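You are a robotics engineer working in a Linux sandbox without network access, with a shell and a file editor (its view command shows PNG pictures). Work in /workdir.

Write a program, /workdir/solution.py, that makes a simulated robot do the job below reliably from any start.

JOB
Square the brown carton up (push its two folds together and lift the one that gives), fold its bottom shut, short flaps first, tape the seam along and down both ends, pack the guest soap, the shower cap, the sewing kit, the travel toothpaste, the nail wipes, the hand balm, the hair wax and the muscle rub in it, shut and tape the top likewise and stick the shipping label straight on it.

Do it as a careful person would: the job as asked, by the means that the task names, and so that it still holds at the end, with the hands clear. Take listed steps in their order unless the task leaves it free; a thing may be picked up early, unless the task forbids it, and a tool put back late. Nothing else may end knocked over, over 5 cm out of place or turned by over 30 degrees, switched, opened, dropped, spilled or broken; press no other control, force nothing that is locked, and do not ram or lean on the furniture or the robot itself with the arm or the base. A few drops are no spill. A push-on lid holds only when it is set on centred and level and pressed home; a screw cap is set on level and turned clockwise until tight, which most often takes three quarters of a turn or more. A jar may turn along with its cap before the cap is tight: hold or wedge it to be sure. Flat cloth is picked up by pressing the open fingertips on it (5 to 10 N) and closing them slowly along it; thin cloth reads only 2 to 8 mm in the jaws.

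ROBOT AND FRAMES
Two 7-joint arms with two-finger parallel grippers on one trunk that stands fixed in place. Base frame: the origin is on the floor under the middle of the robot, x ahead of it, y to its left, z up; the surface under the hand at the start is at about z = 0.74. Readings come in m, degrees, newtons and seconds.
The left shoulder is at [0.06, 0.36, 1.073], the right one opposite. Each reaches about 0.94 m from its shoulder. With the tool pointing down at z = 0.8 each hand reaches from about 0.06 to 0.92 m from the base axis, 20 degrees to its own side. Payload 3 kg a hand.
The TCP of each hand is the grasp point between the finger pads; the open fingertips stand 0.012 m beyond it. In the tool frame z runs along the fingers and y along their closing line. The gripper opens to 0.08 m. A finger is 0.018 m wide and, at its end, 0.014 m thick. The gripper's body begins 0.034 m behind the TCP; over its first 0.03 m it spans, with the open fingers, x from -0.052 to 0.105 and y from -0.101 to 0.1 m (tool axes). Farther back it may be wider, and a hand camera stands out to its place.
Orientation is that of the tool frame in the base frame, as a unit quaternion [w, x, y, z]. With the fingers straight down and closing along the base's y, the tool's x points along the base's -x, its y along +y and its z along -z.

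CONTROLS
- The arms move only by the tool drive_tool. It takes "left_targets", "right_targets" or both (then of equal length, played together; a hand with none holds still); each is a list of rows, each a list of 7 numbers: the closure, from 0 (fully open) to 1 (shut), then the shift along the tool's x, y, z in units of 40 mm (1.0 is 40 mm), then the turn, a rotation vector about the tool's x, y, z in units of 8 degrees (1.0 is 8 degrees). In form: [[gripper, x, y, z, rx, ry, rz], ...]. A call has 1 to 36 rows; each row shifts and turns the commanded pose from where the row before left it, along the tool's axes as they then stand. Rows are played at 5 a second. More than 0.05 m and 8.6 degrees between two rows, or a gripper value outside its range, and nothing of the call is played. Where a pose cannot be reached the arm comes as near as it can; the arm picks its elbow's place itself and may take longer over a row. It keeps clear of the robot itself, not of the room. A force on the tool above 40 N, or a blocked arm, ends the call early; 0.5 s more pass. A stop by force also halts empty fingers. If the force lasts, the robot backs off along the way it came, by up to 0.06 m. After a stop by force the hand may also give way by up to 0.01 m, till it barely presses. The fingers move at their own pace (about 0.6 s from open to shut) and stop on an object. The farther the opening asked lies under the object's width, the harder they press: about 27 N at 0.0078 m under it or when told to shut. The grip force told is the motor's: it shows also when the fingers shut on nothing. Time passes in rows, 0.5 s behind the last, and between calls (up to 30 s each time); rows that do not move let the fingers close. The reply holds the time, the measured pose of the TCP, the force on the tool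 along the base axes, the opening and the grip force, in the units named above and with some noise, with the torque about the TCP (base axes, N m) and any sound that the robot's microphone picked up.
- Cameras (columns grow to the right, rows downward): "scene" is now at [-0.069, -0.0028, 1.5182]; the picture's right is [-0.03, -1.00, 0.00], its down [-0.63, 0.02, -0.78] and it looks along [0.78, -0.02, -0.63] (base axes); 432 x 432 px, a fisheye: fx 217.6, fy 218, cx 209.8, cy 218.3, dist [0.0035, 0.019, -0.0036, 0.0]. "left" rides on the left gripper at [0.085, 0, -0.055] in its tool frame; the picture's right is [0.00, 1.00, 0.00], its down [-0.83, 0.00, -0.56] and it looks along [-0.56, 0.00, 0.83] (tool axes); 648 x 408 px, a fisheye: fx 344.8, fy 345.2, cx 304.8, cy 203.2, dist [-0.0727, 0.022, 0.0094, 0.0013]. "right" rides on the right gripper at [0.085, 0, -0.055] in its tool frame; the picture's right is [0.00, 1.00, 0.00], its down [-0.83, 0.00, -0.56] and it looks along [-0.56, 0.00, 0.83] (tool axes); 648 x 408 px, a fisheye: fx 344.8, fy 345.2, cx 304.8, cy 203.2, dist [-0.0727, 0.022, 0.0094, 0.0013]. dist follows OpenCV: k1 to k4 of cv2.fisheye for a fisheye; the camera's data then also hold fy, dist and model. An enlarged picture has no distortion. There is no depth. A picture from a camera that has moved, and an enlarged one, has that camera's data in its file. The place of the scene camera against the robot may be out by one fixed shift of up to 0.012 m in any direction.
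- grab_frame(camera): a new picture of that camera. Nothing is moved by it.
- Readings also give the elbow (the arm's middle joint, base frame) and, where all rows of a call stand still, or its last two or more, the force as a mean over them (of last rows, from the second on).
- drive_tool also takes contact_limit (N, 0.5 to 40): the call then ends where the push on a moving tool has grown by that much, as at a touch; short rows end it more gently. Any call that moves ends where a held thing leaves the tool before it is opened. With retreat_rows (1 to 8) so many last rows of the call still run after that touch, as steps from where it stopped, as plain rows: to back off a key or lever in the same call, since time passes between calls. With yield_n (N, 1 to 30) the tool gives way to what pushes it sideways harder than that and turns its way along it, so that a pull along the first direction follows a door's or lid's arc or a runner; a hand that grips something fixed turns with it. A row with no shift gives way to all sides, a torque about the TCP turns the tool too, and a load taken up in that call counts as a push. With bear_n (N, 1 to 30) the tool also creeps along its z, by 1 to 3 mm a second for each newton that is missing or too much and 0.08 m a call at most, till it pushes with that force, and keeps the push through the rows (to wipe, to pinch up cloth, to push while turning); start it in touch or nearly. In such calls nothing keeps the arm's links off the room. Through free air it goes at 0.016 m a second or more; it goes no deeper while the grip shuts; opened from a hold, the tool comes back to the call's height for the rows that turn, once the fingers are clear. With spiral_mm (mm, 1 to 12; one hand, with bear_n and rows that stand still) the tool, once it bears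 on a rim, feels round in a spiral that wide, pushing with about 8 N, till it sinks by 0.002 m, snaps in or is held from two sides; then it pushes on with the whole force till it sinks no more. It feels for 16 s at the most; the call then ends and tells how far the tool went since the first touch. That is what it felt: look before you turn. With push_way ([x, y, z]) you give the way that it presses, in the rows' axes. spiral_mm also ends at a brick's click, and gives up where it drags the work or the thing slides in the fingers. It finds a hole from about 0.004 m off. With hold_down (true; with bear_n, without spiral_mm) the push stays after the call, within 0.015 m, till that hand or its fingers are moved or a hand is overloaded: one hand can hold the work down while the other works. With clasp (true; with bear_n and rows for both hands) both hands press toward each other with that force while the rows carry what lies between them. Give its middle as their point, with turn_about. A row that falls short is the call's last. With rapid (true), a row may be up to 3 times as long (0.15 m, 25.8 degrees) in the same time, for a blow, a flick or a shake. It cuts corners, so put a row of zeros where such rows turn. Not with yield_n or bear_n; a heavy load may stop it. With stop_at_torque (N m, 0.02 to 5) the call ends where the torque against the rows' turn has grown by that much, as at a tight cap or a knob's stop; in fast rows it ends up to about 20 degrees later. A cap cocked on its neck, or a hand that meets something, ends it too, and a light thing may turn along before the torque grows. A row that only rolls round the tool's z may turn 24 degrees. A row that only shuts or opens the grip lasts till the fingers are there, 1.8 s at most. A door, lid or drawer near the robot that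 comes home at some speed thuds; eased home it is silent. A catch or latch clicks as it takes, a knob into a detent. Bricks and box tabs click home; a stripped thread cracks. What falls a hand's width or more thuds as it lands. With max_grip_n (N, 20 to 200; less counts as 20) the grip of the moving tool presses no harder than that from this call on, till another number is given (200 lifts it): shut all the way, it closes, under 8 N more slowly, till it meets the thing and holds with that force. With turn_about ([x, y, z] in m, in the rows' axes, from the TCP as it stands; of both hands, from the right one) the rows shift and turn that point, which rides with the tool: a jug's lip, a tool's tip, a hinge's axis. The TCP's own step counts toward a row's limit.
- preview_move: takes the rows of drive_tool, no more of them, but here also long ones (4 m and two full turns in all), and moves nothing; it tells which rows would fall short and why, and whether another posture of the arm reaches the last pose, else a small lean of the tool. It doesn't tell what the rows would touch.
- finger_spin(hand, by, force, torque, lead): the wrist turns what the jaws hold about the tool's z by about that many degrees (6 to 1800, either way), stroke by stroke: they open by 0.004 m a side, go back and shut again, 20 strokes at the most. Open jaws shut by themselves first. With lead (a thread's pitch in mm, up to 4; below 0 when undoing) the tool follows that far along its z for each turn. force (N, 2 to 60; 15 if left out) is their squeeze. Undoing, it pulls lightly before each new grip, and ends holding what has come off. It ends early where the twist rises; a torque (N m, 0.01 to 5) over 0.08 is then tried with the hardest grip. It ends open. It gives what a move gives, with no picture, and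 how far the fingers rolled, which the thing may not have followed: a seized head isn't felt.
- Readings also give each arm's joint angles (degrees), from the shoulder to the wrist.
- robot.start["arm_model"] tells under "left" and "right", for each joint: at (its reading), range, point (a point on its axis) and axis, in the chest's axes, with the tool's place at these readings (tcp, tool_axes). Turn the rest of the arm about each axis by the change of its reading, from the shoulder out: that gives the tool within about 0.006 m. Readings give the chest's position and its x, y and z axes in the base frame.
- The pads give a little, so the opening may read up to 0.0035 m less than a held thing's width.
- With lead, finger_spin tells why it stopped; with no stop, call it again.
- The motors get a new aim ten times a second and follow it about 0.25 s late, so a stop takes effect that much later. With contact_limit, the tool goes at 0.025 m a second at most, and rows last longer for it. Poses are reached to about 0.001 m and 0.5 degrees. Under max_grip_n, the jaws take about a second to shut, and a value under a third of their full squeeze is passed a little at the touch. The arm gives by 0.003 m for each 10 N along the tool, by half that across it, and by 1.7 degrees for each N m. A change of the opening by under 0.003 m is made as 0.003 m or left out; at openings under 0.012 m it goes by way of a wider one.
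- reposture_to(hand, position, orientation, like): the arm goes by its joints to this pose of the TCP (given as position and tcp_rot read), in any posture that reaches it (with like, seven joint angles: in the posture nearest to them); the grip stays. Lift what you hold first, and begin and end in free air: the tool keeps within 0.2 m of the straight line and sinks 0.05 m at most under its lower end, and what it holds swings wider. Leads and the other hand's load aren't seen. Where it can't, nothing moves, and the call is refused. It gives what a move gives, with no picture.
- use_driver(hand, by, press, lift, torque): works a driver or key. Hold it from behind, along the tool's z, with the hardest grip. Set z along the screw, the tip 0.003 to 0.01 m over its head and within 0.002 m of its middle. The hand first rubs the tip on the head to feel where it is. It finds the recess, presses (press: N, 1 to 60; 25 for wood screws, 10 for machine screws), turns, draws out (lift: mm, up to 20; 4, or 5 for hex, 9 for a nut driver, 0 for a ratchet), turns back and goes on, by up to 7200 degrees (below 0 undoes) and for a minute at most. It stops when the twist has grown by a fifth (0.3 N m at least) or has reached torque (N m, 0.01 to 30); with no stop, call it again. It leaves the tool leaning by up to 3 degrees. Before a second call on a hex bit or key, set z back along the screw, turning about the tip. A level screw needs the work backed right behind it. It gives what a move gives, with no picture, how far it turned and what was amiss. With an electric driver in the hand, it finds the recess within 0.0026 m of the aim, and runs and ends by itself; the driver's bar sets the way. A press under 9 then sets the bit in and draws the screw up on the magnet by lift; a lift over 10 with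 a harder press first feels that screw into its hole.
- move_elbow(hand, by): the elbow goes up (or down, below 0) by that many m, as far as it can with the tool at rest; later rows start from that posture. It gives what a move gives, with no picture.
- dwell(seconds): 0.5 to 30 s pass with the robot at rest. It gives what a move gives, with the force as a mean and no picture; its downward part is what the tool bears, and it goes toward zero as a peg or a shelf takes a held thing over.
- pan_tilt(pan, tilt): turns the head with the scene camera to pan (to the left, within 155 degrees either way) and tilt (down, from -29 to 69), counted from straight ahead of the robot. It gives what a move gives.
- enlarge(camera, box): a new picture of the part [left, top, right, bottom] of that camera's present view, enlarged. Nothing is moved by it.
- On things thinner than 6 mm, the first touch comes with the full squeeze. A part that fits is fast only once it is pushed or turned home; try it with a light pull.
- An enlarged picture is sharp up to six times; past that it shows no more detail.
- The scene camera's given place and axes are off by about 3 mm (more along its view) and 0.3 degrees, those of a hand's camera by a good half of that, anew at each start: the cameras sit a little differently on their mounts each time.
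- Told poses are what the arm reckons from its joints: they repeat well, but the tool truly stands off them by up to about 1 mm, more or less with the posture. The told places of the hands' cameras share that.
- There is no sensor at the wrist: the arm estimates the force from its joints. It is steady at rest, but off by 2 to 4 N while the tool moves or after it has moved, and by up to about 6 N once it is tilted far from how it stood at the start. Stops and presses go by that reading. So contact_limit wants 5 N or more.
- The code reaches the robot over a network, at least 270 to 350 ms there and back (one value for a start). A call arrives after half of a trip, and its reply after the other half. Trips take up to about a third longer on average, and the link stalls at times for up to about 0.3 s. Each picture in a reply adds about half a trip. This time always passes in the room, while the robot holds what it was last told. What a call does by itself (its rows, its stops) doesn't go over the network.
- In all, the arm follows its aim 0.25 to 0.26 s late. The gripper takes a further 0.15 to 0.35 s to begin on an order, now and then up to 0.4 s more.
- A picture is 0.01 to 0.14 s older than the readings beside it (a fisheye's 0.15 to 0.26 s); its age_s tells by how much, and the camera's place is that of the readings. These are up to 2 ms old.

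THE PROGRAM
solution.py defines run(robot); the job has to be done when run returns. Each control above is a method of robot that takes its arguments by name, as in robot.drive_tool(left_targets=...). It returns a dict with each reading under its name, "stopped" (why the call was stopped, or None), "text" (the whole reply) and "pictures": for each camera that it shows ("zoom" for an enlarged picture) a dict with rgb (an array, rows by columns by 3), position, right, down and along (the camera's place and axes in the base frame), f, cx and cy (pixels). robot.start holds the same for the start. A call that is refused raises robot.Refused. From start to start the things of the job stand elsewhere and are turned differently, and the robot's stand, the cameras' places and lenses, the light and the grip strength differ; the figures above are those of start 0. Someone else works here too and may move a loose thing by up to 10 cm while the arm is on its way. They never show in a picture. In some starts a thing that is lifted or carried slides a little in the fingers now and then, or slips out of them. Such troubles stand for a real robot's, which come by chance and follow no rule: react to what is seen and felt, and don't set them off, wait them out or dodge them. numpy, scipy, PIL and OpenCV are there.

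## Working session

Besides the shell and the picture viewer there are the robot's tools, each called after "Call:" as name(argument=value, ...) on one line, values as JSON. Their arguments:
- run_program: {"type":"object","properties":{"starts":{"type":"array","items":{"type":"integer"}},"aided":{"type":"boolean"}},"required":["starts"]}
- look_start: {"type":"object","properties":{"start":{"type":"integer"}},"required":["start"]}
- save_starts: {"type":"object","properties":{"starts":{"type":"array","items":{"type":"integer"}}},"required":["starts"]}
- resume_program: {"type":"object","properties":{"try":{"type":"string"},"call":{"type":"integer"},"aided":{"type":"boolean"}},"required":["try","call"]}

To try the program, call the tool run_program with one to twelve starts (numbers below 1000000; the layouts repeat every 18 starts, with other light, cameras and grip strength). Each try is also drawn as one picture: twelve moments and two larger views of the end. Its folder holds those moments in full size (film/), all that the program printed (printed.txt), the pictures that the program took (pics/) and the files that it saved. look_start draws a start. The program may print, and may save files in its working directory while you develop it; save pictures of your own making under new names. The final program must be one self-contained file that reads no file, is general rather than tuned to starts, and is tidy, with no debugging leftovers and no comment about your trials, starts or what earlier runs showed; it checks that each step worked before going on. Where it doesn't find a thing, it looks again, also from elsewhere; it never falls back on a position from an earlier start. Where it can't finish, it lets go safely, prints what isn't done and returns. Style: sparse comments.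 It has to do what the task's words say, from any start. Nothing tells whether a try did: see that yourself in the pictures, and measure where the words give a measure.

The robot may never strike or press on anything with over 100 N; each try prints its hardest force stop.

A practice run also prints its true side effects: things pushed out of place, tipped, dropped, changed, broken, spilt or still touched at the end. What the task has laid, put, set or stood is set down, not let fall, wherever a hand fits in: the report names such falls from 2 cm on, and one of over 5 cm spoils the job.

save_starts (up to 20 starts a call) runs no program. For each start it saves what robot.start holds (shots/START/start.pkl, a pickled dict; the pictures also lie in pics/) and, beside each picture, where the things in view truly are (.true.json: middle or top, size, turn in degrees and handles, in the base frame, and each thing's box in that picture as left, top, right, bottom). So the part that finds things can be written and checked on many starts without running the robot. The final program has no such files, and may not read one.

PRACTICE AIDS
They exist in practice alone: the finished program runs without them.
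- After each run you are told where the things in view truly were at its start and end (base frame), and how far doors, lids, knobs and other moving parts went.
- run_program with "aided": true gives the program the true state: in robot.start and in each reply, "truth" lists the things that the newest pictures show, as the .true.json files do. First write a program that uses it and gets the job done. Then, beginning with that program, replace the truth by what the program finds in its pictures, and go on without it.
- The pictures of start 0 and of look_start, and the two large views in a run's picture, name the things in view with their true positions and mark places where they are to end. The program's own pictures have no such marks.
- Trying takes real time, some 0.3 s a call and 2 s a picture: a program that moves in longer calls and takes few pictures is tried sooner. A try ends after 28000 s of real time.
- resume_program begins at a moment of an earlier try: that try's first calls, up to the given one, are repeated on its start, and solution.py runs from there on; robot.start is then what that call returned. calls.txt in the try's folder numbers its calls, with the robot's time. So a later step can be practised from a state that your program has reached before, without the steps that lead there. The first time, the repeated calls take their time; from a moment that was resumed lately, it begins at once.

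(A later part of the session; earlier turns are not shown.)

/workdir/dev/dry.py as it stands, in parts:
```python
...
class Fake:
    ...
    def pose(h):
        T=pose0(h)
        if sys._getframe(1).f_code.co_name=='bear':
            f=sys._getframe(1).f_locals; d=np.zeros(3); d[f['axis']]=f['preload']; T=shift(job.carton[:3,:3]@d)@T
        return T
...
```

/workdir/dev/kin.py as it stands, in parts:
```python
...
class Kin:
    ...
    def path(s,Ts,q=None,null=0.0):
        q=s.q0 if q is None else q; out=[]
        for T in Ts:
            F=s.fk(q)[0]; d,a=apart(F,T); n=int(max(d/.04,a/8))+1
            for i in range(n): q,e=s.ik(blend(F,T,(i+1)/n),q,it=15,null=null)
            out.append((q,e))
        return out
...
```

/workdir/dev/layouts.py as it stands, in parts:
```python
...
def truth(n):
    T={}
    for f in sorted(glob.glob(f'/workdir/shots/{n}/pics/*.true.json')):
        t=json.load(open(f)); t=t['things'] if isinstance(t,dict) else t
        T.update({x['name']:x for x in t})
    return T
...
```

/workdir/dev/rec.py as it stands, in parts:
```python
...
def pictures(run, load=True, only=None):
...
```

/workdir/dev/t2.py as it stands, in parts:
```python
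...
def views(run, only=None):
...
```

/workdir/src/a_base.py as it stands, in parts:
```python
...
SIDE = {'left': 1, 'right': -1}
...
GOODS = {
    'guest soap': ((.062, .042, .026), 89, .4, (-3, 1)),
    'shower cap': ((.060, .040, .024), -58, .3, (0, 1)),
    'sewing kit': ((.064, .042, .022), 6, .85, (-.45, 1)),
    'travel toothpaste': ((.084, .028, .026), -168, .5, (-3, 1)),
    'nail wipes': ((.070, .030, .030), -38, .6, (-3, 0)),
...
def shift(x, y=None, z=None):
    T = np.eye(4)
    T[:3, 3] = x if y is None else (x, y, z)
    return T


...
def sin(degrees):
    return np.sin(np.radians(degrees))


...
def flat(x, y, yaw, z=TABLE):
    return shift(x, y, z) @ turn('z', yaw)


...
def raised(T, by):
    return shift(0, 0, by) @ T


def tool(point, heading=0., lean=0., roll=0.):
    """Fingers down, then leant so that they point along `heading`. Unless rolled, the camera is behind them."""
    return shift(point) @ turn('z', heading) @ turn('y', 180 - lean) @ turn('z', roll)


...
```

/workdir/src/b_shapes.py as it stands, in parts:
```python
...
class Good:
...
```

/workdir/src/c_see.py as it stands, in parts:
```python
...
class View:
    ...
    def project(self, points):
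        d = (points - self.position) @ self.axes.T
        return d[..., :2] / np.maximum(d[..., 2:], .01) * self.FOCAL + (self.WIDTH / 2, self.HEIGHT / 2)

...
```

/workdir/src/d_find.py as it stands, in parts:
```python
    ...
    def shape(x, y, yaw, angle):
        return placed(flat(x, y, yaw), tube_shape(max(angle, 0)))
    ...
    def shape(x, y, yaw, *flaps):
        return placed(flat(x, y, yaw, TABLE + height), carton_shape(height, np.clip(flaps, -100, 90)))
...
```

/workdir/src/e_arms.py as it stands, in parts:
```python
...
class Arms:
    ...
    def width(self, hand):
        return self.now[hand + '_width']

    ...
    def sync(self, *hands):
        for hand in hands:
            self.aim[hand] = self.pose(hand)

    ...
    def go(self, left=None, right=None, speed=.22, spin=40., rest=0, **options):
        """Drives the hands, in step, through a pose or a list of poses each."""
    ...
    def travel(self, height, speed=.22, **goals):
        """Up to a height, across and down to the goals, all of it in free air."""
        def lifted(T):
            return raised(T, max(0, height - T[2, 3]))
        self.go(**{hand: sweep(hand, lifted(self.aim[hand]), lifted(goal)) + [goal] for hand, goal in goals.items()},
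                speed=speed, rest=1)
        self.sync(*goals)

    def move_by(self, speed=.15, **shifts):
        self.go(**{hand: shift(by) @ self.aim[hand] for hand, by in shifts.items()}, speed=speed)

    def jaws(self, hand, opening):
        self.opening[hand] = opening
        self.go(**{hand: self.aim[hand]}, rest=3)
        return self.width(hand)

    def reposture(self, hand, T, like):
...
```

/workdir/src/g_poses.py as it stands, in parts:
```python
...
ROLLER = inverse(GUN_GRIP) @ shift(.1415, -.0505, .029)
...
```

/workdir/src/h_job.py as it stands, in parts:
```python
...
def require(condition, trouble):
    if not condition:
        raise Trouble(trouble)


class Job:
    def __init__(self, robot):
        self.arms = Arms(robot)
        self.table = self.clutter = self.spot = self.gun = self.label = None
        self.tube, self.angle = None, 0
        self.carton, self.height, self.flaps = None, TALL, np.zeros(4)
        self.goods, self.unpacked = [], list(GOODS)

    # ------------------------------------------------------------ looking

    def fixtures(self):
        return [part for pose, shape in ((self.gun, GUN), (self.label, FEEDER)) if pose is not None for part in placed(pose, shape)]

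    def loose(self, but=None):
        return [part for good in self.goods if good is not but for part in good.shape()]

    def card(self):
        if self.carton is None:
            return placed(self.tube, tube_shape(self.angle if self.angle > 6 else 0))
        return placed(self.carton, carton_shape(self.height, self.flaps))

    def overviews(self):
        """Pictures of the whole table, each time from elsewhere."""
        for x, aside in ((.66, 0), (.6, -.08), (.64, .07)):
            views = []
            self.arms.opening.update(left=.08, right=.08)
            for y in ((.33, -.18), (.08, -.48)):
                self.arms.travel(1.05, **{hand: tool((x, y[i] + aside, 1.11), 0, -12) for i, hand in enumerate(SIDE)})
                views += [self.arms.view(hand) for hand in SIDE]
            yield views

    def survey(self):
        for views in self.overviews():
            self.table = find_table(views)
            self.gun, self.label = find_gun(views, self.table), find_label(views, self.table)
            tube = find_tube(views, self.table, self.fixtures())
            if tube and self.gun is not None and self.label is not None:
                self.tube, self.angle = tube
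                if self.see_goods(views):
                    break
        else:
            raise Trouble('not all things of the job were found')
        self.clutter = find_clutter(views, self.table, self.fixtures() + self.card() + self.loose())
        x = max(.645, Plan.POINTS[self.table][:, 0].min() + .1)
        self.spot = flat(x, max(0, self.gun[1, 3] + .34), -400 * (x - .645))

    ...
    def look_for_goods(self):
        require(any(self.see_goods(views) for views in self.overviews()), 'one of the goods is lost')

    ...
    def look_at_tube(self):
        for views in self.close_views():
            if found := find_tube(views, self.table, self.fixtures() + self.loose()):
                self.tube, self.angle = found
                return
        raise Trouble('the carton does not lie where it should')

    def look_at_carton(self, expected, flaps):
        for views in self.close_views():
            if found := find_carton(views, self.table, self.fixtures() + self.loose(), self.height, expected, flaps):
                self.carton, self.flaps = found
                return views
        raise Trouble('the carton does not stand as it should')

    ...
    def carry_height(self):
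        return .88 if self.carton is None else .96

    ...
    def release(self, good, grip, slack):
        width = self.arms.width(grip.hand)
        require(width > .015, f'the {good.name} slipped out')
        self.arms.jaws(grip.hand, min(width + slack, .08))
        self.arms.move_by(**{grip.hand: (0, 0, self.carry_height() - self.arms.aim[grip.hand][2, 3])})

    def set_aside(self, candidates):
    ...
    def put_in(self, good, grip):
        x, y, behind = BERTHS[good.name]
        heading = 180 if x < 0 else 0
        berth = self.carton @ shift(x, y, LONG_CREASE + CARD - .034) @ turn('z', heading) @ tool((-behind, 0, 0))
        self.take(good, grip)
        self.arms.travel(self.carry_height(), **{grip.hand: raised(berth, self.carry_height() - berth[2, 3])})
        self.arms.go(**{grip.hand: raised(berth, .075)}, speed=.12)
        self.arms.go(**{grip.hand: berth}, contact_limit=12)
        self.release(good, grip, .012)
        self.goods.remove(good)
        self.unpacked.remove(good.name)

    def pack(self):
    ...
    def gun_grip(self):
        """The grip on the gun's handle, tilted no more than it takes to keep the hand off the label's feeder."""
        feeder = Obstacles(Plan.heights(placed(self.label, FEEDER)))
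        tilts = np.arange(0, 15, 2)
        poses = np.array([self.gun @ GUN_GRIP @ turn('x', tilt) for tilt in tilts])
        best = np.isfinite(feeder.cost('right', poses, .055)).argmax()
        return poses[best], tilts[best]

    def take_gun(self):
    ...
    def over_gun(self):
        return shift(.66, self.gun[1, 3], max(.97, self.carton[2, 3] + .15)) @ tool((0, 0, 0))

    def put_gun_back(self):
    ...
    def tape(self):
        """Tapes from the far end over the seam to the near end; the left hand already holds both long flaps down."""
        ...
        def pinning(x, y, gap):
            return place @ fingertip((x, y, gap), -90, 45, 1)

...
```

```bash
cd /workdir && sed -n 260,520p src/h_job.py; cat src/z_run.py; cat dev/trace.py; cat dev/build.sh
```

```text
            middle = blend(start, end, share)
            return clasping(raised(middle, z - middle[2, 3]) @ turn('y', 90 * share) @ hold, half - squeeze)
        arms = self.arms
        arms.opening.update(left=.04, right=.04)
        arms.go(**at(0, start[2, 3] + .05, -.045), rest=1)
        arms.sync(*SIDE)
        arms.go(**at(0, start[2, 3], -.012), speed=.1)
        arms.go(**at(0, start[2, 3]), speed=.03, rest=2)
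        require(arms.force('left')[1] - arms.force('right')[1] > 10, 'the carton is not between the hands')
        path = (0, start[2, 3] + .03), (.17, lift), (.5, lift + .005), (.8, lift), (1, end[2, 3] + .015)
        arms.go(**through([at(*step) for step in path]), speed=.08, spin=22, rest=1)
        arms.go(**at(1, end[2, 3] + .001), speed=.02, rest=2)
        arms.go(**at(1, end[2, 3] + .001, -.02), speed=.08)

    def stand_up(self):
        middle = self.tube @ shift(0, -(WIDE / 2 + .028) * cos(self.angle), FLANK)
        end = flat(self.spot[0, 3] + .02, self.spot[1, 3], 0, TABLE + TALL)
        self.tip_over(middle, shift(0, 0, .028) @ turn('y', -30), END, end, .9)
        self.arms.move_by(left=(0, .02, .1), right=(0, -.02, .1))
        self.look_at_carton(end @ turn('z', 90), np.zeros(4))

    def straighten(self):
        """Turns and shifts the carton to its spot by a pinch on a long flap."""
        goal = raised(self.spot, self.height)
        pinch = tool((0, FLANK - CARD / 2, TALL - .015), 180)
        for _ in range(3):
            distance, angle = apart(self.carton, goal)
            if distance < .012 and angle < 4:
                return
            self.arms.opening['left'] = .04
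            self.arms.travel(goal[2, 3] + .17, left=raised(self.carton @ pinch, .04))
            self.arms.go(left=self.carton @ pinch, speed=.08)
            self.arms.jaws('left', 0)
            self.arms.go(left=[raised(blend(self.carton, goal, share), .002) @ pinch for share in np.linspace(0, 1, 7)], speed=.1, spin=30)
            self.arms.go(left=goal @ pinch, speed=.02)
            self.arms.jaws('left', .04)
            self.arms.move_by(left=(0, 0, .05))
            self.look_at_carton(goal, self.flaps)
        raise Trouble('the carton cannot be turned')

    def fold_short_bottom(self):
        def tuck(angles, gap=0.):
            return within(self.carton, both(lambda side: [tucking_across(side, angle, gap) for angle in angles]))
        self.arms.opening.update(left=.08, right=.08)
        self.arms.travel(1.05, **within(raised(self.carton, .04), both(lambda side: tucking_across(side, 0, .025))))
        self.arms.go(**tuck([0], .015))
        self.arms.go(**tuck(np.linspace(0, 150, 13)), speed=.05, rest=2)
        self.arms.go(**tuck(np.linspace(150, 60, 7)), speed=.08)
        self.arms.move_by(left=(0, .03, .09), right=(0, -.03, .09))
        self.look_at_carton(self.carton, (85, 85, 0, 0))
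        require(min(self.flaps[:2]) > 45, 'the short bottom flaps are not folded')

    def fold_long_bottom(self):
        def fold(angles, gap=0.):
            return within(self.carton, both(lambda side: [folding(side, angle, gap) for angle in angles]))
        arms = self.arms
        arms.opening.update(left=.06, right=.06)
        arms.travel(1.05, **within(raised(self.carton, .04), both(lambda side: folding(side, 0, .035))))
        arms.go(**fold([0], .012))
        arms.go(**fold(np.linspace(0, 90, 10)), speed=.05, rest=1)
        arms.go(**fold(np.linspace(80, 30, 5)), speed=.08)
        arms.move_by(left=(0, .03, .05), right=(0, -.03, .05))
        self.look_at_carton(self.carton, (90, 90, 45, 45))
        require(min(self.flaps[2:]) > 25, 'the long bottom flaps are not folded')

    def shut_bottom(self):
        arms = self.arms
        arms.opening['left'] = .07
        arms.travel(1.02, left=self.carton @ straddling(.08))
        arms.go(left=self.carton @ straddling(.035), speed=.08, rest=1)
        for gap, opening, speed in ((.015, .058, .05), (-.003, .05, .03)):
            arms.opening['left'] = opening
            arms.go(left=self.carton @ straddling(gap), speed=speed)
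        self.tape()

    def turn_over(self):
        middle = self.carton
        on_end, upright = (flat(*self.spot[:2, 3], 0, TABLE + z) for z in (END, TOP))
        self.tip_over(middle, shift(0, 0, .015) @ turn('y', -55), FLANK, on_end, .92)
        self.tip_over(on_end, shift(-.04, 0, 0) @ turn('y', -90), FLANK, upright, .92)
        self.arms.move_by(left=(0, .04, .1), right=(0, -.04, .1))
        self.height = TOP
        self.look_at_carton(upright, np.zeros(4))
        self.straighten()

    def splay(self):
        def push(angles, gap=0.):
            return within(self.carton, both(lambda side: [splaying(side, angle, gap) for angle in angles]))
        arms = self.arms
        arms.opening.update(left=.06, right=.06)
        arms.travel(.98, **within(raised(self.carton, .06), both(lambda side: splaying(side, 0, .016))))
        arms.go(**push([0], .016), speed=.1)
        arms.go(**push(np.linspace(0, -145, 13)), speed=.06, rest=2)
        arms.go(**push(np.linspace(-145, -30, 7)), speed=.1)
        arms.move_by(left=(0, 0, .08), right=(0, 0, .08))
        self.look_at_carton(self.carton, (0, 0, -78, -78))
        require(max(self.flaps[2:]) < -60, 'the long top flaps are not spread')

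    def fold_short_top(self):
        def tuck(angles, gap=0.):
            return within(self.carton, both(lambda side: [tucking(side, angle, gap) for angle in angles]))
        arms = self.arms
        arms.opening.update(left=.08, right=0)
        arms.travel(.98, **both(lambda side: shift(0, .05 * side, .07) @ self.carton @ tucking(side, 0, .012)))
        arms.go(**within(raised(self.carton, .06), both(lambda side: tucking(side, 0, .012))))
        arms.go(**tuck([0], .012), speed=.1)
        arms.go(**tuck(np.linspace(0, 112, 9)), speed=.06, rest=2)
        arms.go(**tuck(np.linspace(112, 40, 7)), speed=.1)
        arms.move_by(left=(0, 0, .07), right=(0, 0, .07))
        arms.move_by(left=(0, .12, 0), right=(0, -.12, 0))
        self.look_at_carton(self.carton, (55, 55, *self.flaps[2:]))
        require(min(self.flaps[:2]) > 35, 'the short top flaps are not folded')

    def shut_top(self):
        def shove(side, angles, gap=0.):
            return [carton @ shoving(side, angle, gap, .06 if side < 0 else 0) for angle in angles]
        arms, carton = self.arms, self.carton
        arms.opening.update(left=0, right=.05)
        arms.travel(.98, left=carton @ palming(.12), right=shift(0, -.03, .08) @ shove(-1, [-78], .02)[0])
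        arms.go(carton @ palming(.05), shove(-1, [-78], .02), speed=.1)
        arms.go([carton @ palming(.01), carton @ palming(-.005)], speed=.04, rest=1)
        arms.go(right=shove(-1, np.linspace(-78, 62, 13)), speed=.08, rest=1)
        arms.go(carton @ palming(.1), speed=.08)
        arms.opening['left'] = .05
        arms.go(shift(0, .03, .1) @ shove(1, [-78], .02)[0], shove(-1, (70, 80, 88)), speed=.1)
        arms.go(shove(1, [-78], .02), shove(-1, [90], -.002), speed=.1, rest=1)
        arms.go(shove(1, np.linspace(-78, 80, 14)), speed=.08, rest=2)
        arms.go(shove(1, np.linspace(70, -20, 6)) + [shift(0, .02, .05) @ shove(1, [-20])[0]], speed=.1)
        arms.opening['left'] = .058
        arms.travel(0, left=raised(carton @ straddling(.012, 0), .05))
        arms.go(carton @ straddling(.012, 0), speed=.1)
        arms.go([carton @ straddling(0, angle) for angle in np.linspace(0, 80, 7)], speed=.06)
        arms.go(carton @ straddling(-.003), speed=.03, rest=1)
        arms.move_by(right=(0, -.08, .08))
        self.tape()

    # ------------------------------------------------------------ tape

    def gun_grip(self):
        """The grip on the gun's handle, tilted no more than it takes to keep the hand off the label's feeder."""
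        feeder = Obstacles(Plan.heights(placed(self.label, FEEDER)))
        tilts = np.arange(0, 15, 2)
        poses = np.array([self.gun @ GUN_GRIP @ turn('x', tilt) for tilt in tilts])
        best = np.isfinite(feeder.cost('right', poses, .055)).argmax()
        return poses[best], tilts[best]

    def take_gun(self):
        arms = self.arms
        arms.opening['right'] = .055
        arms.travel(.93, right=self.gun @ shift(-.04, 0, .16) @ GUN_GRIP)
        found = find_gun([arms.view('right')], self.table, self.gun)
        require(found is not None, 'the tape gun is not where it was')
        self.gun = found
        grip, _ = self.gun_grip()
        arms.travel(0, right=raised(grip, .04))
        arms.go(right=grip, contact_limit=12)
        require(abs(arms.jaws('right', 0) - HANDLE) < .005, 'the tape gun is not well gripped')

    def over_gun(self):
        return shift(.66, self.gun[1, 3], max(.97, self.carton[2, 3] + .15)) @ tool((0, 0, 0))

    def put_gun_back(self):
        arms = self.arms
        grip, tilt = self.gun_grip()
        home = raised(grip, .001 + .08 * sin(tilt))
        arms.go(right=[shift(0, -.14, .06) @ arms.aim['right'], self.over_gun()])
        arms.travel(.88, right=raised(home, .03))
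        arms.go(right=home, speed=.03, rest=1)
        arms.jaws('right', .06)
        arms.move_by(right=(0, 0, .15))

    def tape(self):
        """Tapes from the far end over the seam to the near end; the left hand already holds both long flaps down."""
        arms, r, tail = self.arms, ROLLER_RADIUS, TOP - .065
        error = np.zeros(3)

        def roll(*points, **options):
            arms.go(right=[self.carton @ shift(error) @ rolling(*point) for point in points], **{'speed': .035, **options})

        def bear(point, axis, preload):
            """Moves on until the roller lags behind its aim by the preload."""
            for _ in range(4):
                roll(point, speed=.02, rest=1)
                lag = (inverse(self.carton) @ (arms.pose('right') - arms.aim['right']) @ ROLLER)[axis, 3]
                if abs(preload - lag) < .002:
                    return
                error[axis] -= preload - lag
            raise Trouble('the tape gun does not meet the carton')

        self.take_gun()
        arms.go(right=[raised(arms.aim['right'], .1), self.over_gun()], speed=.15)
        above = self.carton @ rolling(END + .025, TOP + .05, 0)
        arms.go(right=[shift(0, -.15, 0) @ above, above], rest=1)
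        arms.sync('right')
        roll((END + .025, tail, 0), speed=.1)
        bear((END + r - .007, tail, 0), 0, .007)
        arms.said = ''
        roll((END + r - .007, TOP + r, 0), (END - .002, TOP + r + .001, 0), (END - .008, TOP + r + .001, 0), speed=.03)
        bear((END - .015, TOP + r - .004, 0), 2, .0035)
        roll((END - .04, TOP + r - .004, 0))
        require('rip' in arms.said, 'the tape did not stick to the far end')
        arms.go([self.carton @ straddling(.02), self.carton @ steadying(.02)])
        arms.go(self.carton @ steadying(-.001), speed=.03)
        for x, tilt in ((0, 5), (.015 - END, 10)):
            roll((x, TOP + r - .004, tilt), speed=.04)
        roll(*[(.015 * (1 - share) - END, TOP + r - .004, 10 + 50 * share) for share in np.linspace(0, 1, 6)], speed=.08, spin=20)
        roll(*[(-END - (r - .002) * sin(angle), TOP + (r - .004) * cos(angle), 60) for angle in (0, 30, 60, 90)], speed=.03)
        roll((.005 - END - r, TOP - .015, 60), (.005 - END - r, tail, 60), speed=.03, rest=1)
        roll((-.005 - END - r, tail, 60), (-.005 - END - r, TOP - .04, 55), (-END - r, TOP - .04, 45), spin=15)
        arms.said = ''
        for deeper in (.002, .004, .006):
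            roll((deeper - END - r, TOP - .04, 40), spin=15, rest=2)
            if 'snap' in arms.said:
                break
        arms.move_by(right=(-.04, 0, .02))
        self.put_gun_back()
        arms.move_by(left=(0, .02, .06))
        self.look_at_carton(self.carton, np.full(4, 90))
        require(min(self.flaps) > 70, 'the tape does not hold the flaps')

    # ------------------------------------------------------------ the label

    def stick_label(self):
        def pinching(back):
            return raised(self.label, LABEL_HEIGHT + .001) @ tool((-.031, 0, 0), 0, 56, 90) @ shift(0, 0, -.0175 - back)

        def laying(slope, x, z):
            return place @ tool((x, 0, z), 0, 90 - slope, 90)

        def pinning(x, y, gap):
            return place @ fingertip((x, y, gap), -90, 45, 1)

        arms = self.arms
        place = self.carton @ shift(0, -.036, TOP)
        arms.opening['right'] = .05
        arms.travel(.98, left=tool((.55, .35, 1)), right=self.label @ tool((-.05, 0, LABEL_HEIGHT + .14), 0, 14))
        found = find_label([arms.view('right')], self.table, self.label)
        require(found is not None, 'the label is not where it was')
        self.label = found
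        arms.reposture('right', raised(pinching(.05), .1), [-30, 45, 15, 100, 135, 20, -65])
        arms.go(right=pinching(.04), speed=.1)
        arms.go(right=pinching(0), speed=.04)
        arms.jaws('right', 0)
        arms.go(right=[self.label @ shift(x, 0, z) @ inverse(self.label) @ pinching(0) for x, z in ((-.01, .02), (-.03, .12))], speed=.05)
        arms.reposture('right', tool((.6, -.25, 1.02), 170), [10, 10, 10, 115, 0, 55, -150])
        arms.reposture('right', laying(35, -.011, .14), [40, 35, -5, 115, -114, 32, -117])
        arms.opening['left'] = .052
        arms.travel(0, left=shift(0, .1, 0) @ pinning(.0725, .028, .05))
        path = (35, -.011, .085), (35, -.014, .072), (42, -.026, .056), (50, -.035, .038), (58, -.038, .022)
        arms.go(right=[laying(*step) for step in path], speed=.04, spin=15)
        arms.go(pinning(.0725, .028, .012), speed=.1)
        arms.go(pinning(.0725, .028, -.002), speed=.03, rest=1)
        arms.jaws('right', .012)
        arms.go(right=[laying(58, x, z) for x, z in ((-.044, .021), (-.056, .021), (-.064, .022), (-.08, .025))], speed=.02)
        arms.go(right=[laying(58, -.1, .08), shift(0, -.2, .06) @ laying(58, -.1, .08)])
        arms.move_by(left=(0, 0, .03))


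def run(robot):
    job = Job(robot)
    steps = [job.survey, job.make_room, job.square_up, job.stand_up, job.fold_short_bottom, job.straighten, job.fold_long_bottom,
             job.shut_bottom, job.turn_over, job.splay, job.pack, job.fold_short_top, job.shut_top, job.stick_label]
    for step in steps:
        step()
import traceback
_Job, _run, _explains = Job, run, Evidence.explains
STOP_AFTER = None
def _e(P, t, dy=0, per=360):
    if P is None or t is None: return 'none'
    c = t.get('centre') or t['top']
    return f"({(P[0,3]-c[0])*1e3:.1f} {(P[1,3]-c[1])*1e3:.1f} {wrap(yaw_of(P)-t['yaw']-dy,per):.1f})"
class Stop(BaseException): pass
def _wrap(name, after=None):
    f = getattr(_Job, name)
    def g(s, *a, **k):
        r = s.arms.robot
        if after is None: r.say('==', name, *[x.name for x in a if hasattr(x, 'name')], f't={r.t}')
        try: out = f(s, *a, **k)
        except Trouble as e:
            if not getattr(e, 'told', 0): r.say('TROUBLE in', name, e); e.told = 1
            raise
        if after: after(s, r, *a)
        if name == STOP_AFTER: raise Stop
        return out
    g.__name__ = name; g.__doc__ = f.__doc__; setattr(_Job, name, g)
def _goods(s, r, *a): r.say('goods', ' '.join(g.name[-4:] + _e(g.pose, r.truth.get(g.name), 0, .01 if g.round else 180) for g in s.goods))
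def _survey(s, r): r.say('survey gun', _e(s.gun, r.truth.get('red tape gun')), 'label', _e(s.label, r.truth.get('shipping label'), 90), 'flat', _e(s.tube, r.truth.get('brown carton'), 90), round(s.angle), 'spot', s.spot[:2, 3])
def _tube(s, r): r.say('tube', s.tube[:2, 3], round(yaw_of(s.tube), 1), _e(s.tube, r.fresh.get('brown carton'), 90), round(s.angle), 'true', [v['now'] for k, v in r.fresh.items() if k.endswith(('left wall', 'right wall'))])
def _carton(s, r, *a):
    t = r.truth.get('brown carton'); e = ''
    if t:
        b = r.truth.get('brown carton back wall'); c = (np.array(t['centre']) + b['centre']) / 2 if b else t['centre']
        e = _e(s.carton, dict(centre=list(c), yaw=t['yaw']), 0, 180) + f" z={c[2]:.3f}"
    end = 'top' if s.height == TOP else 'bottom'
    r.say('carton', s.carton[:2, 3], round(yaw_of(s.carton), 1), e, s.flaps.round(), 'true', {k.split()[2][0]: round(v['now']) for k, v in r.fresh.items() if k.endswith(end + ' flap')})
def _approach(s, r, g, h, p, o): r.say('at', g.name, h, 'lean', round(np.degrees(np.arccos(min(1, -p[2, 2])))), _e(g.pose, r.truth.get(g.name), 0, .01 if g.round else 180))
def _gun(s, r): r.say('gun', _e(s.gun, r.fresh.get('red tape gun')))
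for _n, _a in dict(see_goods=_goods, survey=_survey, look_at_tube=_tube, look_at_carton=_carton, approach=_approach, take_gun=_gun).items(): _wrap(_n, _a)
for _n in 'make_room slide_flat bend_open stand_up fold_short_bottom straighten fold_long_bottom shut_bottom turn_over splay pack put_in fold_short_top shut_top tape stick_label'.split(): _wrap(_n)
def run(robot):
    r = Spy(robot)
    def explains(s, parts):
        ok = _explains(s, parts)
        if min(s.debug) < .7: r.say('explains', np.round(s.debug, 2), ok)
        return ok
    Evidence.explains = explains
    try: _run(r)
    except Stop: pass
    except Exception: r.say('CRASH', traceback.format_exc()[-700:])
    r.say('END t=', r.t)
#!/bin/bash
# build.sh [final | stop_after_method|- [run call]]
cd /workdir
if [ "$1" = final ]; then cat src/*.py > solution.py; else
cat src/*.py dev/dbg.py dev/trace.py > solution.py
if [ -n "$1" ] && [ "$1" != - ]; then sed -i "s/^STOP_AFTER = None/STOP_AFTER = '$1'/" solution.py; fi
if [ -n "$2" ]; then sed -i "s/^REPLAY = None/REPLAY = ('$2', $3)/" solution.py; fi; fi
python3 -m py_compile solution.py
```

```bash
cd /workdir && cat dev/dbg.py dev/show.py dev/log.sh dev/t2.py dev/rec.py; tail -22 runs/049_start36/log.txt | cut -c1-260; tail -14 runs/049_start50/log.txt | cut -c1-260
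```

```text
import pickle, time, os, sys, glob, shutil
np.set_printoptions(precision=4, suppress=True, linewidth=200)
REPLAY = None
class Spy:
    """development wrapper: logs every call, keeps the truth, replays an earlier try's replies"""
    def __init__(s, robot):
        s._r = robot; s.start = robot.start; s.Refused = robot.Refused; s.n = 0; s.truth = {}; s.fresh = {}; s.log = open('log.txt', 'w'); s.t0 = time.time(); s.t = 0
        s.old, s.upto = (glob.glob(f'/workdir/runs/{REPLAY[0]}*')[0], REPLAY[1]) if REPLAY else (None, 0)
        os.makedirs('p', exist_ok=True); s.rec = open('rec.pkl', 'wb'); s.past = []
        if s.old:
            with open(s.old + '/rec.pkl', 'rb') as f:
                s.past = [pickle.load(f) for _ in range(s.upto + 1)]
            s.start = s._full(s.past[0][2])
        s._keep('start', {}, s.start, s.past[0][2] if s.old else None); s._take(s.start)
    def _full(s, o):
        o = dict(o)
        if o.get('pictures'):
            o['pictures'] = {c: dict(p, rgb=cv2.imread(glob.glob(p['rgb'])[0])[..., ::-1].copy()) for c, p in o['pictures'].items()}
        return o
    def _keep(s, name, kw, o, thin=None):
        if thin is None:
            thin = dict(o)
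            if o.get('pictures'):
                thin['pictures'] = {}
                for c, p in o['pictures'].items():
                    cv2.imwrite(f'p/{s.n:03d}_{c}.png', p['rgb'][..., ::-1], [cv2.IMWRITE_PNG_COMPRESSION, 1])
                    thin['pictures'][c] = dict(p, rgb=s._home() + f'/p/{s.n:03d}_{c}.png')
        pickle.dump((name, kw, thin), s.rec); s.rec.flush()
    def _home(s):
        return os.getcwd()
    def _take(s, o):
        t = o.get('truth')
        if t:
            s.fresh = {x['name']: x for x in (t['things'] if isinstance(t, dict) else t)}
            s.truth.update(s.fresh)
    def __getattr__(s, name):
        f = getattr(s._r, name)
        def call(**kw):
            s.n += 1
            if s.n <= s.upto:
                name0, kw0, thin = s.past[s.n]; o = s._full(thin)
                if name0 != name: raise RuntimeError(f'replay mismatch at {s.n}: {name0} vs {name}')
                if repr(kw0) != repr(kw): s.say('REPLAY DIFFERS at', s.n)
                s._keep(name0, kw0, o, thin)
            else:
                o = f(**kw); s._keep(name, kw, o)
            if o.get('pictures'): s._take(o)
            s.t = o.get('t', s.t)
            line = f"#{s.n} t={s.t} {name} " + ' '.join(f"{k}={len(v) if 'targets' in k else v}" for k, v in kw.items())
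            if 'left_position' in o:
                for h in ('left', 'right'):
                    w_, x_, y_, z_ = o[h+'_tcp_rot']; Z = Rotation.from_quat([x_, y_, z_, w_]).as_matrix()[:, 2]
                    line += f"\n    {h[0]} p={o[h+'_position']} z={np.round(Z,2).tolist()} F={o[h+'_force']} M={o[h+'_ft_torque']} w={o[h+'_width']} g={o[h+'_gripper_force']} q={o[h+'_joint angles']}"
                known = ('stops so far', 't:', 'left_', 'right_', 'chest', 'head', 'left joints', 'right joints')
                extra = [l for l in o['text'].split('\n') if not l.startswith(known)]
                if extra or o['stopped']: line += f"\n    !! " + ' | '.join(extra)
            s.log.write(line + '\n'); s.log.flush()
            return o
        return call
    def say(s, *a):
        s.log.write('>> ' + ' '.join(str(x) for x in a) + '\n'); s.log.flush()
    def parts(s):
        short = lambda k: k.replace('brown carton ', '').replace(' flap', '').replace('bottom', 'B').replace('top', 'T')
        s.say({short(k): v['now'] for k, v in s.fresh.items() if 'now' in v}, {k[-6:]: (v.get('centre'), v.get('yaw'), v.get('tilt')) for k, v in s.fresh.items() if k in ('brown carton',)})
import sys, cv2, numpy as np, glob, os, pickle
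# show.py run cols size numbers|ranges|patterns   -> /tmp/a.png
sys.path.insert(0, os.path.dirname(__file__))
from rec import pictures
run=sys.argv[1]; cols=int(sys.argv[2]); size=int(sys.argv[3])
P=pictures(run, False); fs=[]
for pat in sys.argv[4:] or ['']:
    if pat.isdigit(): fs+=[p for p in P if p['n']==int(pat)]
    elif '-' in pat and pat.replace('-','').isdigit():
        lo,hi=map(int,pat.split('-')); fs+=[p for p in P if lo<=p['n']<=hi]
    else: fs+=[p for p in P if pat in p['cam']]
if os.path.exists('/tmp/a.png'): os.remove('/tmp/a.png')
ims=[]
for p in fs:
    im=cv2.imread(p['rgb'])
    if p['down'][2]>0.05: im=cv2.rotate(im,cv2.ROTATE_180)
    s=size/im.shape[1]
    im=cv2.resize(im,None,fx=s,fy=s,interpolation=cv2.INTER_AREA if s<1 else cv2.INTER_CUBIC)
    cv2.putText(im,f"{p['n']} {p['cam']}",(3,14),0,0.45,(0,255,255),1); ims.append(im)
rows=[]
for i in range(0,len(ims),cols):
    h=max(m.shape[0] for m in ims[i:i+cols]); R=np.zeros((h,size*cols,3),np.uint8)
    for k,m in enumerate(ims[i:i+cols]): R[:m.shape[0],k*size:k*size+m.shape[1]]=m[:,:size]
    rows.append(R)
cv2.imwrite('/tmp/a.png',np.vstack(rows)); print(len(ims))
#!/bin/bash
# log.sh run [fields: regex of fields to keep, default p|F] [from] [to]
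if [ "$1" = last ]; then d=$(ls -d /workdir/runs/* | tail -1); else d=$(ls -d /workdir/runs/$(printf %03d $1)_*); fi
python3 - "$d/log.txt" "${2:-pF}" "${3:-0}" "${4:-99999}" <<'P'
import sys,re
keep=sys.argv[2]; n=0; out=[]
for l in open(sys.argv[1]):
    l=l.rstrip()
    if l.startswith('#'):
        n=int(l[1:].split()[0])
    if not int(sys.argv[3])<=n<=int(sys.argv[4]): continue
    if l.startswith('#'):
        hands=[h[0] for h in ('left','right') if h+'_targets' in l] or ['l','r']
        if 'b' in keep: hands=['l','r']
        if keep!='-' and 'enlarge' not in l and 'grab' not in l: out.append(re.sub(r'drive_tool |_targets|eft|ight','',l))
    elif l.startswith('    !!'): out.append(f'  #{n}'+l[3:260])
    elif l.startswith('    '):
        if l[4] in hands and keep!='-':
            f=re.findall(r'(\w)=(\[[^\]]*\]|\S+)',l); out[-1]+=' |'+l[4]+' '+' '.join(k+v.replace(', ',' ') for k,v in f if k in keep)
    else: out.append(f'  #{n} '+l.replace("'",''))
print('\n'.join(out))
P
import sys, glob, time; sys.path.insert(0,'/workdir/dev')
from rec import *
for f in sorted(glob.glob('/workdir/src/[a-y]_*.py')): exec(compile(open(f).read(),f,'exec'))
np.set_printoptions(precision=4,suppress=True,linewidth=200)
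RUNS=[f"{47 if s<22 else 48}:{s}" for s in range(18,34)]
def views(run, only=None):
    C=calls(run); out=[]; last=None
    for n,(name,kw,o) in enumerate(C):
        if 'left_position' in o: last=o
        if name=='grab_frame' and kw['camera']!='scene' and (only is None or n in only):
            h=kw['camera']; p=dict(o['pictures'][h]); p['rgb']=cv2.imread(p['rgb'])[...,::-1].copy()
            w,x,y,z=last[h+'_tcp_rot']; T=shift(last[h+'_position']); T[:3,:3]=Rotation.from_quat([x,y,z,w]).as_matrix()
            v=View(p,T,last[h+'_width']); v.n=n; v.hand=h; v.T=T; v.pic=p; out.append(v)
            t=o.get('truth') or []; v.truth={x['name']:x for x in (t['things'] if isinstance(t,dict) else t)}
    return out
def alltruth(run):
    T={}
    for name,kw,o in calls(run):
        t=o.get('truth') or []; T.update({x['name']:x for x in (t['things'] if isinstance(t,dict) else t)})
    return T
def err(P,t,dy=0,per=360):
    if P is None or t is None: return 'none'
    return f"({(P[0,3]-t['centre'][0])*1e3:5.1f} {(P[1,3]-t['centre'][1])*1e3:5.1f} {wrap(yaw_of(P)-t['yaw']-dy,per):5.1f})"
import glob, pickle, cv2
def folder(run):
    run = str(run)
    if run == 'last': return sorted(glob.glob('/workdir/runs/*'))[-1]
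    if ':' in run:
        a, b = run.split(':'); return f'/workdir/runs/{int(a):03d}_start{b}'
    return glob.glob(f'/workdir/runs/{int(run):03d}_*')[0]
def calls(run):
    out=[]
    with open(folder(run)+'/rec.pkl','rb') as f:
        while True:
            try: out.append(pickle.load(f))
            except EOFError: return out
def pictures(run, load=True, only=None):
    out=[]
    for n,(name,kw,o) in enumerate(calls(run)):
        if only is not None and n not in only: continue
        for c,p in (o.get('pictures') or {}).items():
            t=o.get('truth') or []
            t={x['name']:x for x in (t['things'] if isinstance(t,dict) else t)}
            out.append(dict(p,n=n,cam=kw.get('camera',c)+('z' if c=='zoom' else ''),truth=t,rgb=cv2.imread(p['rgb'])[...,::-1].copy() if load else p['rgb']))
    return out
def picture(run,n,cam=''):
    return [p for p in pictures(run,True,[n]) if cam in p['cam']][0]
#55 t=126.1 drive_tool left_targets=15
    l p=[0.8891, 0.2042, 0.8273] z=[0.34, -0.01, -0.94] F=[-0.1, 2.4, -2.6] M=[-0.05, -0.27, -0.06] w=0.08 g=0.0 q=[8.3, 66.2, 4.6, 55.7, -10.9, 39.2, 15.3]
    r p=[0.4991, -0.4494, 1.0497] z=[0.0, -0.0, -1.0] F=[0.0, -0.3, 2.8] M=[0.11, 0.13, 0.01] w=0.0627 g=0.1 q=[-19.4, -15.9, 7.6, 139.2, 2.4, 56.4, -13.5]
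#56 t=126.1 grab_frame camera=left
>> TROUBLE in approach the nail wipes is not where it was
>> CRASH .py", line 928, in set_aside
    self.take(good, grip)
    ~~~~~~~~~^^^^^^^^^^^^
  File "solution.py", line 898, in take
    self.approach(good, grip.hand, grip.pose, grip.opening)
    ~~~~~~~~~~~~~^^^^^^^^^^^^^^^^^^^^^^^^^^^^^^^^^^^^^^^^^^
  File "solution.py", line 1363, in g
    try: out = f(s, *a, **k)
               ~^^^^^^^^^^^^
  File "solution.py", line 892, in approach
    require(fit > .6 and distance < .012 and angle < 15, f'the {good.name} is not where it was')
    ~~~~~~~^^^^^^^^^^^^^^^^^^^^^^^^^^^^^^^^^^^^^^^^^^^^^^^^^^^^^^^^^^^^^^^^^^^^^^^^^^^^^^^^^^^^^
  File "solution.py", line 777, in require
    raise Trouble(trouble)
<run_path>.Trouble: the nail wipes is not where it was

>> END t= 126.1
  File "solution.py", line 942, in make_room
    if self.set_aside(awkward):
       ~~~~~~~~~~~~~~^^^^^^^^^
  File "solution.py", line 928, in set_aside
    self.take(good, grip)
    ~~~~~~~~~^^^^^^^^^^^^
  File "solution.py", line 899, in take
    require(abs(self.arms.jaws(grip.hand, 0) - grip.width) < .005, f'the {good.name} is not well gripped')
    ~~~~~~~^^^^^^^^^^^^^^^^^^^^^^^^^^^^^^^^^^^^^^^^^^^^^^^^^^^^^^^^^^^^^^^^^^^^^^^^^^^^^^^^^^^^^^^^^^^^^^^
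  File "solution.py", line 777, in require
    raise Trouble(trouble)
<run_path>.Trouble: the hair wax is not well gripped

>> END t= 79.7
```

```bash
cd /workdir && grep -A3 -E "^#3[4-9] " runs/049_start50/log.txt | grep -v "^    r" | cut -c1-200; python3 - <<'E'
import sys; sys.path.insert(0,'dev')
from rec import *
for run,name in (('49:50','hair wax'),('49:36','nail wipes')):
    for p in pictures(run,False):
        if name in p['truth']: print(run,p['n'],p['truth'][name].get('centre'),p['truth'][name].get('yaw'))
import cv2, numpy as np
a=cv2.imread(pictures('49:36',False)[-1]['rgb']); b=cv2.imread(pictures('49:50',False)[-1]['rgb'])
cv2.imwrite('/tmp/a.png',np.hstack([a,b]))
E
```

```text
#34 t=68.3 drive_tool left_targets=4
    l p=[0.6871, 0.3618, 0.8798] z=[-0.0, 0.0, -1.0] F=[1.9, -0.2, -1.7] M=[0.24, 0.05, -0.16] w=0.0629 g=0.0 q=[-8.6, 27.9, 8.9, 109.9, -6.2, 42.7, -56.1]
#35 t=73.3 drive_tool left_targets=15
    l p=[0.8512, 0.032, 0.8307] z=[0.34, -0.25, -0.91] F=[1.5, 2.5, -0.7] M=[-0.11, 0.0, -0.16] w=0.0629 g=0.1 q=[16.9, 67.4, 8.8, 55.4, -1.1, 33.5, -17.1]
#36 t=73.3 grab_frame camera=left
#37 t=75.5 drive_tool left_targets=4
    l p=[0.8487, 0.0382, 0.8031] z=[0.34, -0.25, -0.91] F=[0.1, 1.2, 0.9] M=[0.03, 0.09, -0.22] w=0.0629 g=0.1 q=[16.5, 69.7, 8.9, 55.6, -1.1, 31.1, -17.8]
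#38 t=77.5 drive_tool left_targets=1 contact_limit=12
    l p=[0.8487, 0.0383, 0.7725] z=[0.34, -0.25, -0.91] F=[-0.7, 2.3, 0.4] M=[-0.05, -0.13, -0.12] w=0.0629 g=0.0 q=[16.8, 74.4, 8.9, 51.4, -1.2, 30.6, -18.2]
>> at hair wax left lean 25 (-5.2 3.2 -0.0)
#39 t=79.7 drive_tool left_targets=4
    l p=[0.8487, 0.0383, 0.7725] z=[0.34, -0.25, -0.91] F=[-0.7, 2.3, 0.3] M=[-0.05, -0.14, -0.12] w=0.0 g=17.5 q=[16.8, 74.3, 8.9, 51.5, -1.2, 30.6, -18.2]
>> TROUBLE in make_room the hair wax is not well gripped
49:50 0 [0.854, 0.035, 0.758] -90.0
49:50 0 [0.854, 0.035, 0.758] -90.0
49:50 0 [0.854, 0.035, 0.758] -90.0
49:50 2 [0.854, 0.035, 0.758] -90.0
49:50 3 [0.854, 0.035, 0.758] -90.0
49:50 5 [0.854, 0.035, 0.758] -90.0
49:50 6 [0.854, 0.035, 0.758] -90.0
49:50 9 [0.854, 0.035, 0.758] -90.0
49:50 18 [0.854, 0.035, 0.758] -90.0
49:50 27 [0.854, 0.035, 0.758] -90.0
49:50 36 [0.854, 0.035, 0.758] -90.0
49:36 0 [0.892, 0.207, 0.755] -92.0
49:36 0 [0.892, 0.207, 0.755] -92.0
49:36 0 [0.892, 0.207, 0.755] -92.0
49:36 2 [0.892, 0.207, 0.755] -92.0
49:36 3 [0.892, 0.207, 0.755] -92.0
49:36 5 [0.892, 0.207, 0.755] -92.0
49:36 6 [0.892, 0.207, 0.755] -92.0
49:36 9 [0.892, 0.207, 0.755] -92.0
49:36 18 [0.892, 0.207, 0.755] -92.0
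49:36 27 [0.892, 0.207, 0.755] -92.0
49:36 36 [0.892, 0.207, 0.755] -92.0
49:36 46 [0.892, 0.207, 0.755] -92.0
49:36 56 [0.892, 0.207, 0.755] -92.0
```

View /tmp/a.png

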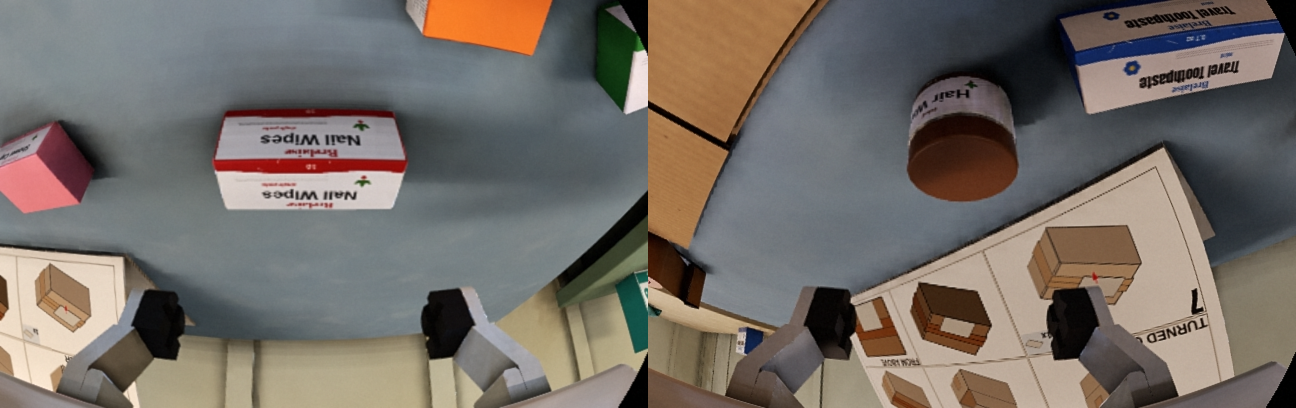

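```bash
cd /workdir && cat > dev/t7.py <<'E'
exec(open('/workdir/dev/t2.py').read())
ims=[]
for run,n,name in (('49:36',56,'nail wipes'),('49:50',36,'hair wax'),('49:50',9,'shower cap'),('49:50',27,'hand balm')):
    v=views(run,[n])[0]; t=v.truth[name]; size=GOODS[name][0]
    g=Good(name,size,size[0]==size[1],flat(*t['centre'][:2],t['yaw']))
    im=cv2.cvtColor(np.uint8((v.thing+1)*127),cv2.COLOR_GRAY2BGR)
    lt=cv2.applyColorMap(np.uint8(np.clip(v.light*80+160,0,255)),cv2.COLORMAP_TURBO)
    uv=v.project(g.shape()[0]); c=uv.mean(0).astype(int)
    for m in (im,lt): cv2.polylines(m,[cv2.convexHull(np.int32(uv))],True,(0,0,255),1)
    sl=np.s_[c[1]-100:c[1]+100,c[0]-150:c[0]+150]
    ims.append(np.vstack([im[sl],lt[sl]]))
cv2.imwrite('/tmp/a.png',np.hstack(ims))
E
python3 dev/t7.py
```

```text
(no output)
```

View /tmp/a.png

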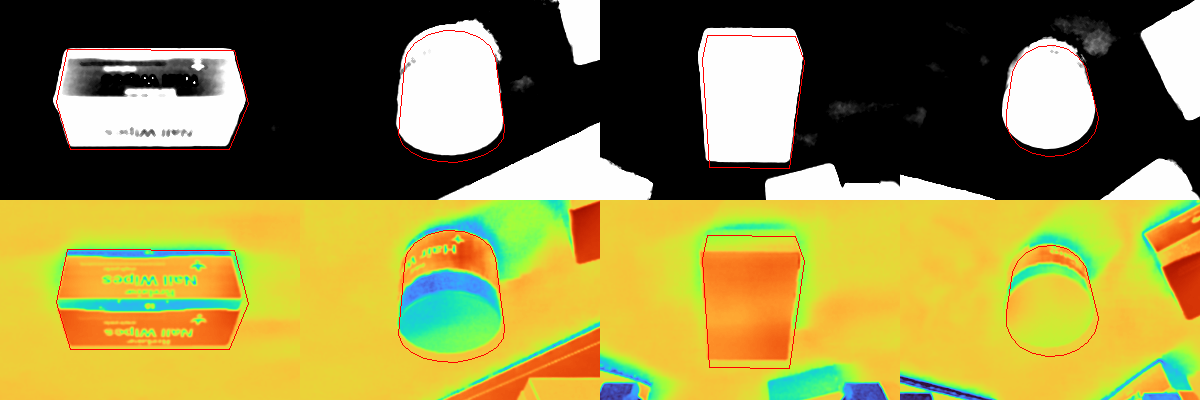

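```bash
cd /workdir && python3 - <<'E'
import re
p='src/h_job.py'; s=open(p).read()
def rep(a,b,n=1):
    global s
    assert s.count(a)>=1,a
    s=s.replace(a,b,n)
rep("require(fit > .6 and","require(fit > .2 and")
rep("""        self.goods, self.unpacked = [], list(GOODS)
""","""        self.goods, self.unpacked = [], list(GOODS)
        self.held = None

    def let_go(self):
        \"\"\"Sets down what a hand still holds, where it came from, and lifts both hands clear.\"\"\"
        arms = self.arms
        arms.sync(*SIDE)
        if self.held:
            (hand, home), self.held = self.held, None
            if arms.width(hand) > .015:
                arms.travel(self.carry_height(), **{hand: raised(home, .02)})
                arms.go(**{hand: raised(home, .001)}, speed=.03)
        for hand in SIDE:
            if arms.opening[hand] < arms.width(hand) - .002:
                arms.jaws(hand, min(arms.width(hand) + .015, .08))
        away = {hand: (0, .03 * side * (arms.aim[hand][2, 2] > -.5), .01) for hand, side in SIDE.items()}
        arms.move_by(**away)
        arms.move_by(**{hand: (0, 0, max(0, 1 - arms.aim[hand][2, 3])) for hand in SIDE})

    def look_again(self):
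        if self.spot is None:
            return
        if self.unpacked:
            self.look_for_goods()
        if self.carton is None:
            self.look_at_tube()
        else:
            self.look_at_carton(self.carton, self.flaps)

    def attempt(self, step, tries):
        for left in reversed(range(tries)):
            try:
                return step()
            except Trouble:
                self.let_go()
                if not left:
                    raise
            self.look_again()
""")
rep("""        require(abs(self.arms.jaws(grip.hand, 0) - grip.width) < .005, f'the {good.name} is not well gripped')
""","""        require(abs(self.arms.jaws(grip.hand, 0) - grip.width) < .005, f'the {good.name} is not well gripped')
        self.held = grip.hand, good.pose @ grip.pose
""")
rep("""        self.arms.jaws(grip.hand, min(width + slack, .08))
""","""        self.arms.jaws(grip.hand, min(width + slack, .08))
        self.held = None
""")
rep("""        self.arms.go(**{grip.hand: berth}, contact_limit=12)
""","""        try:
            self.arms.go(**{grip.hand: berth}, contact_limit=12)
        except Trouble:
            require(self.arms.pose(grip.hand)[2, 3] < berth[2, 3] + .02, f'the {good.name} does not go in')
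""")
rep("""        arms = self.arms
        grip, tilt = self.gun_grip()
        home = raised(grip, .001 + .08 * sin(tilt))
        arms.go(right=[shift(0, -.14, .06) @ arms.aim['right'], self.over_gun()])
""","""        arms = self.arms
        grip, tilt = self.gun_grip()
        home = raised(grip, .001 + .08 * sin(tilt))
        out = (arms.aim['right'] @ ROLLER - self.carton)[:3, 3]
        if abs(out[1]) < .15:
            arms.move_by(right=.04 * out / np.linalg.norm(out) + (0, 0, .015))
            arms.go(right=[shift(0, -.14, .06) @ arms.aim['right'], self.over_gun()])
""")
rep("""    def tape(self):
        \"\"\"Tapes from the far end over the seam to the near end; the left hand already holds both long flaps down.\"\"\"
""","""    def tape(self):
        \"\"\"The left hand already holds both long flaps down.\"\"\"
        self.take_gun()
        try:
            self.roll_tape()
        finally:
            if self.arms.width('right') > .015:
                self.put_gun_back()
        self.arms.move_by(left=(0, .02, .06))
        self.look_at_carton(self.carton, np.full(4, 90))
        require(min(self.flaps) > 70, 'the tape does not hold the flaps')

    def roll_tape(self):
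        \"\"\"Up the far end, along the seam and down the near end, where the blade cuts it.\"\"\"
""")
rep("""        self.take_gun()
        arms.go(right=[raised(arms.aim['right'], .1)""","""        arms.go(right=[raised(arms.aim['right'], .1)""")
rep("""        arms.move_by(right=(-.04, 0, .02))
        self.put_gun_back()
        arms.move_by(left=(0, .02, .06))
        self.look_at_carton(self.carton, np.full(4, 90))
        require(min(self.flaps) > 70, 'the tape does not hold the flaps')
""","")
rep("""        arms.move_by(left=(0, 0, .03))
""","""        arms.move_by(left=(0, 0, .015))
        arms.opening['left'] = .042
        for x in (.021, .007, -.007, -.021):
            arms.go(pinning(x, .005, .012), speed=.05, rest=1)
            arms.go(pinning(x, .005, -.002), speed=.03, rest=1)
            arms.go(pinning(x, .005, .012), speed=.05)
        arms.move_by(left=(0, .1, .1))
        arms.reposture('right', tool((.6, -.25, 1.02), 170), [10, 10, 10, 115, 0, 55, -150])
        self.look_at_carton(self.carton, self.flaps)
""")
open(p,'w').write(s)
open('src/z_run.py','w').write('''

def run(robot):
    job = Job(robot)
    steps = [
        ('finding the things', job.survey, 2),
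        ('making room', job.make_room, 6),
        ('squaring the carton up', job.square_up, 3),
        ('standing it on end', job.stand_up, 3),
        ('folding the short bottom flaps', job.fold_short_bottom, 3),
        ('turning it seam forward', job.straighten, 3),
        ('folding the long bottom flaps', job.fold_long_bottom, 3),
        ('taping the bottom', job.shut_bottom, 4),
        ('turning it over', job.turn_over, 3),
        ('spreading the top flaps', job.splay, 3),
        ('packing the goods', job.pack, 8),
        ('folding the short top flaps', job.fold_short_top, 3),
        ('shutting and taping the top', job.shut_top, 4),
        ('sticking the label on', job.stick_label, 3),
    ]
    for done, (_, step, tries) in enumerate(steps):
        try:
            job.attempt(step, tries)
        except Trouble as trouble:
            print(f'Stopped because {trouble}. Not done:', ', '.join(name for name, *_ in steps[done:]))
            return
''')
E
sed -i "s/'make_room slide_flat/'let_go look_again make_room slide_flat/" dev/trace.py
dev/build.sh && timeout 500 python3 dev/dry.py 0 | tail -5
```

```text
pack 168
fold_short_top 18
shut_top 110
stick_label 84
0 ok t=789 calls=313 cpu=9 Sl:balm0 Sl:toot0 Sl:kit0 Sl:soap0 Sr:rub40 Sl:wipe20 PULLl cap Sl:cap25 Pl:soap0 Pl:cap0 Pl:kit0 Pl:toot0 Pl:wipe0 Pl:balm0 Pl:wax0 Pr:rub0 {}
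```

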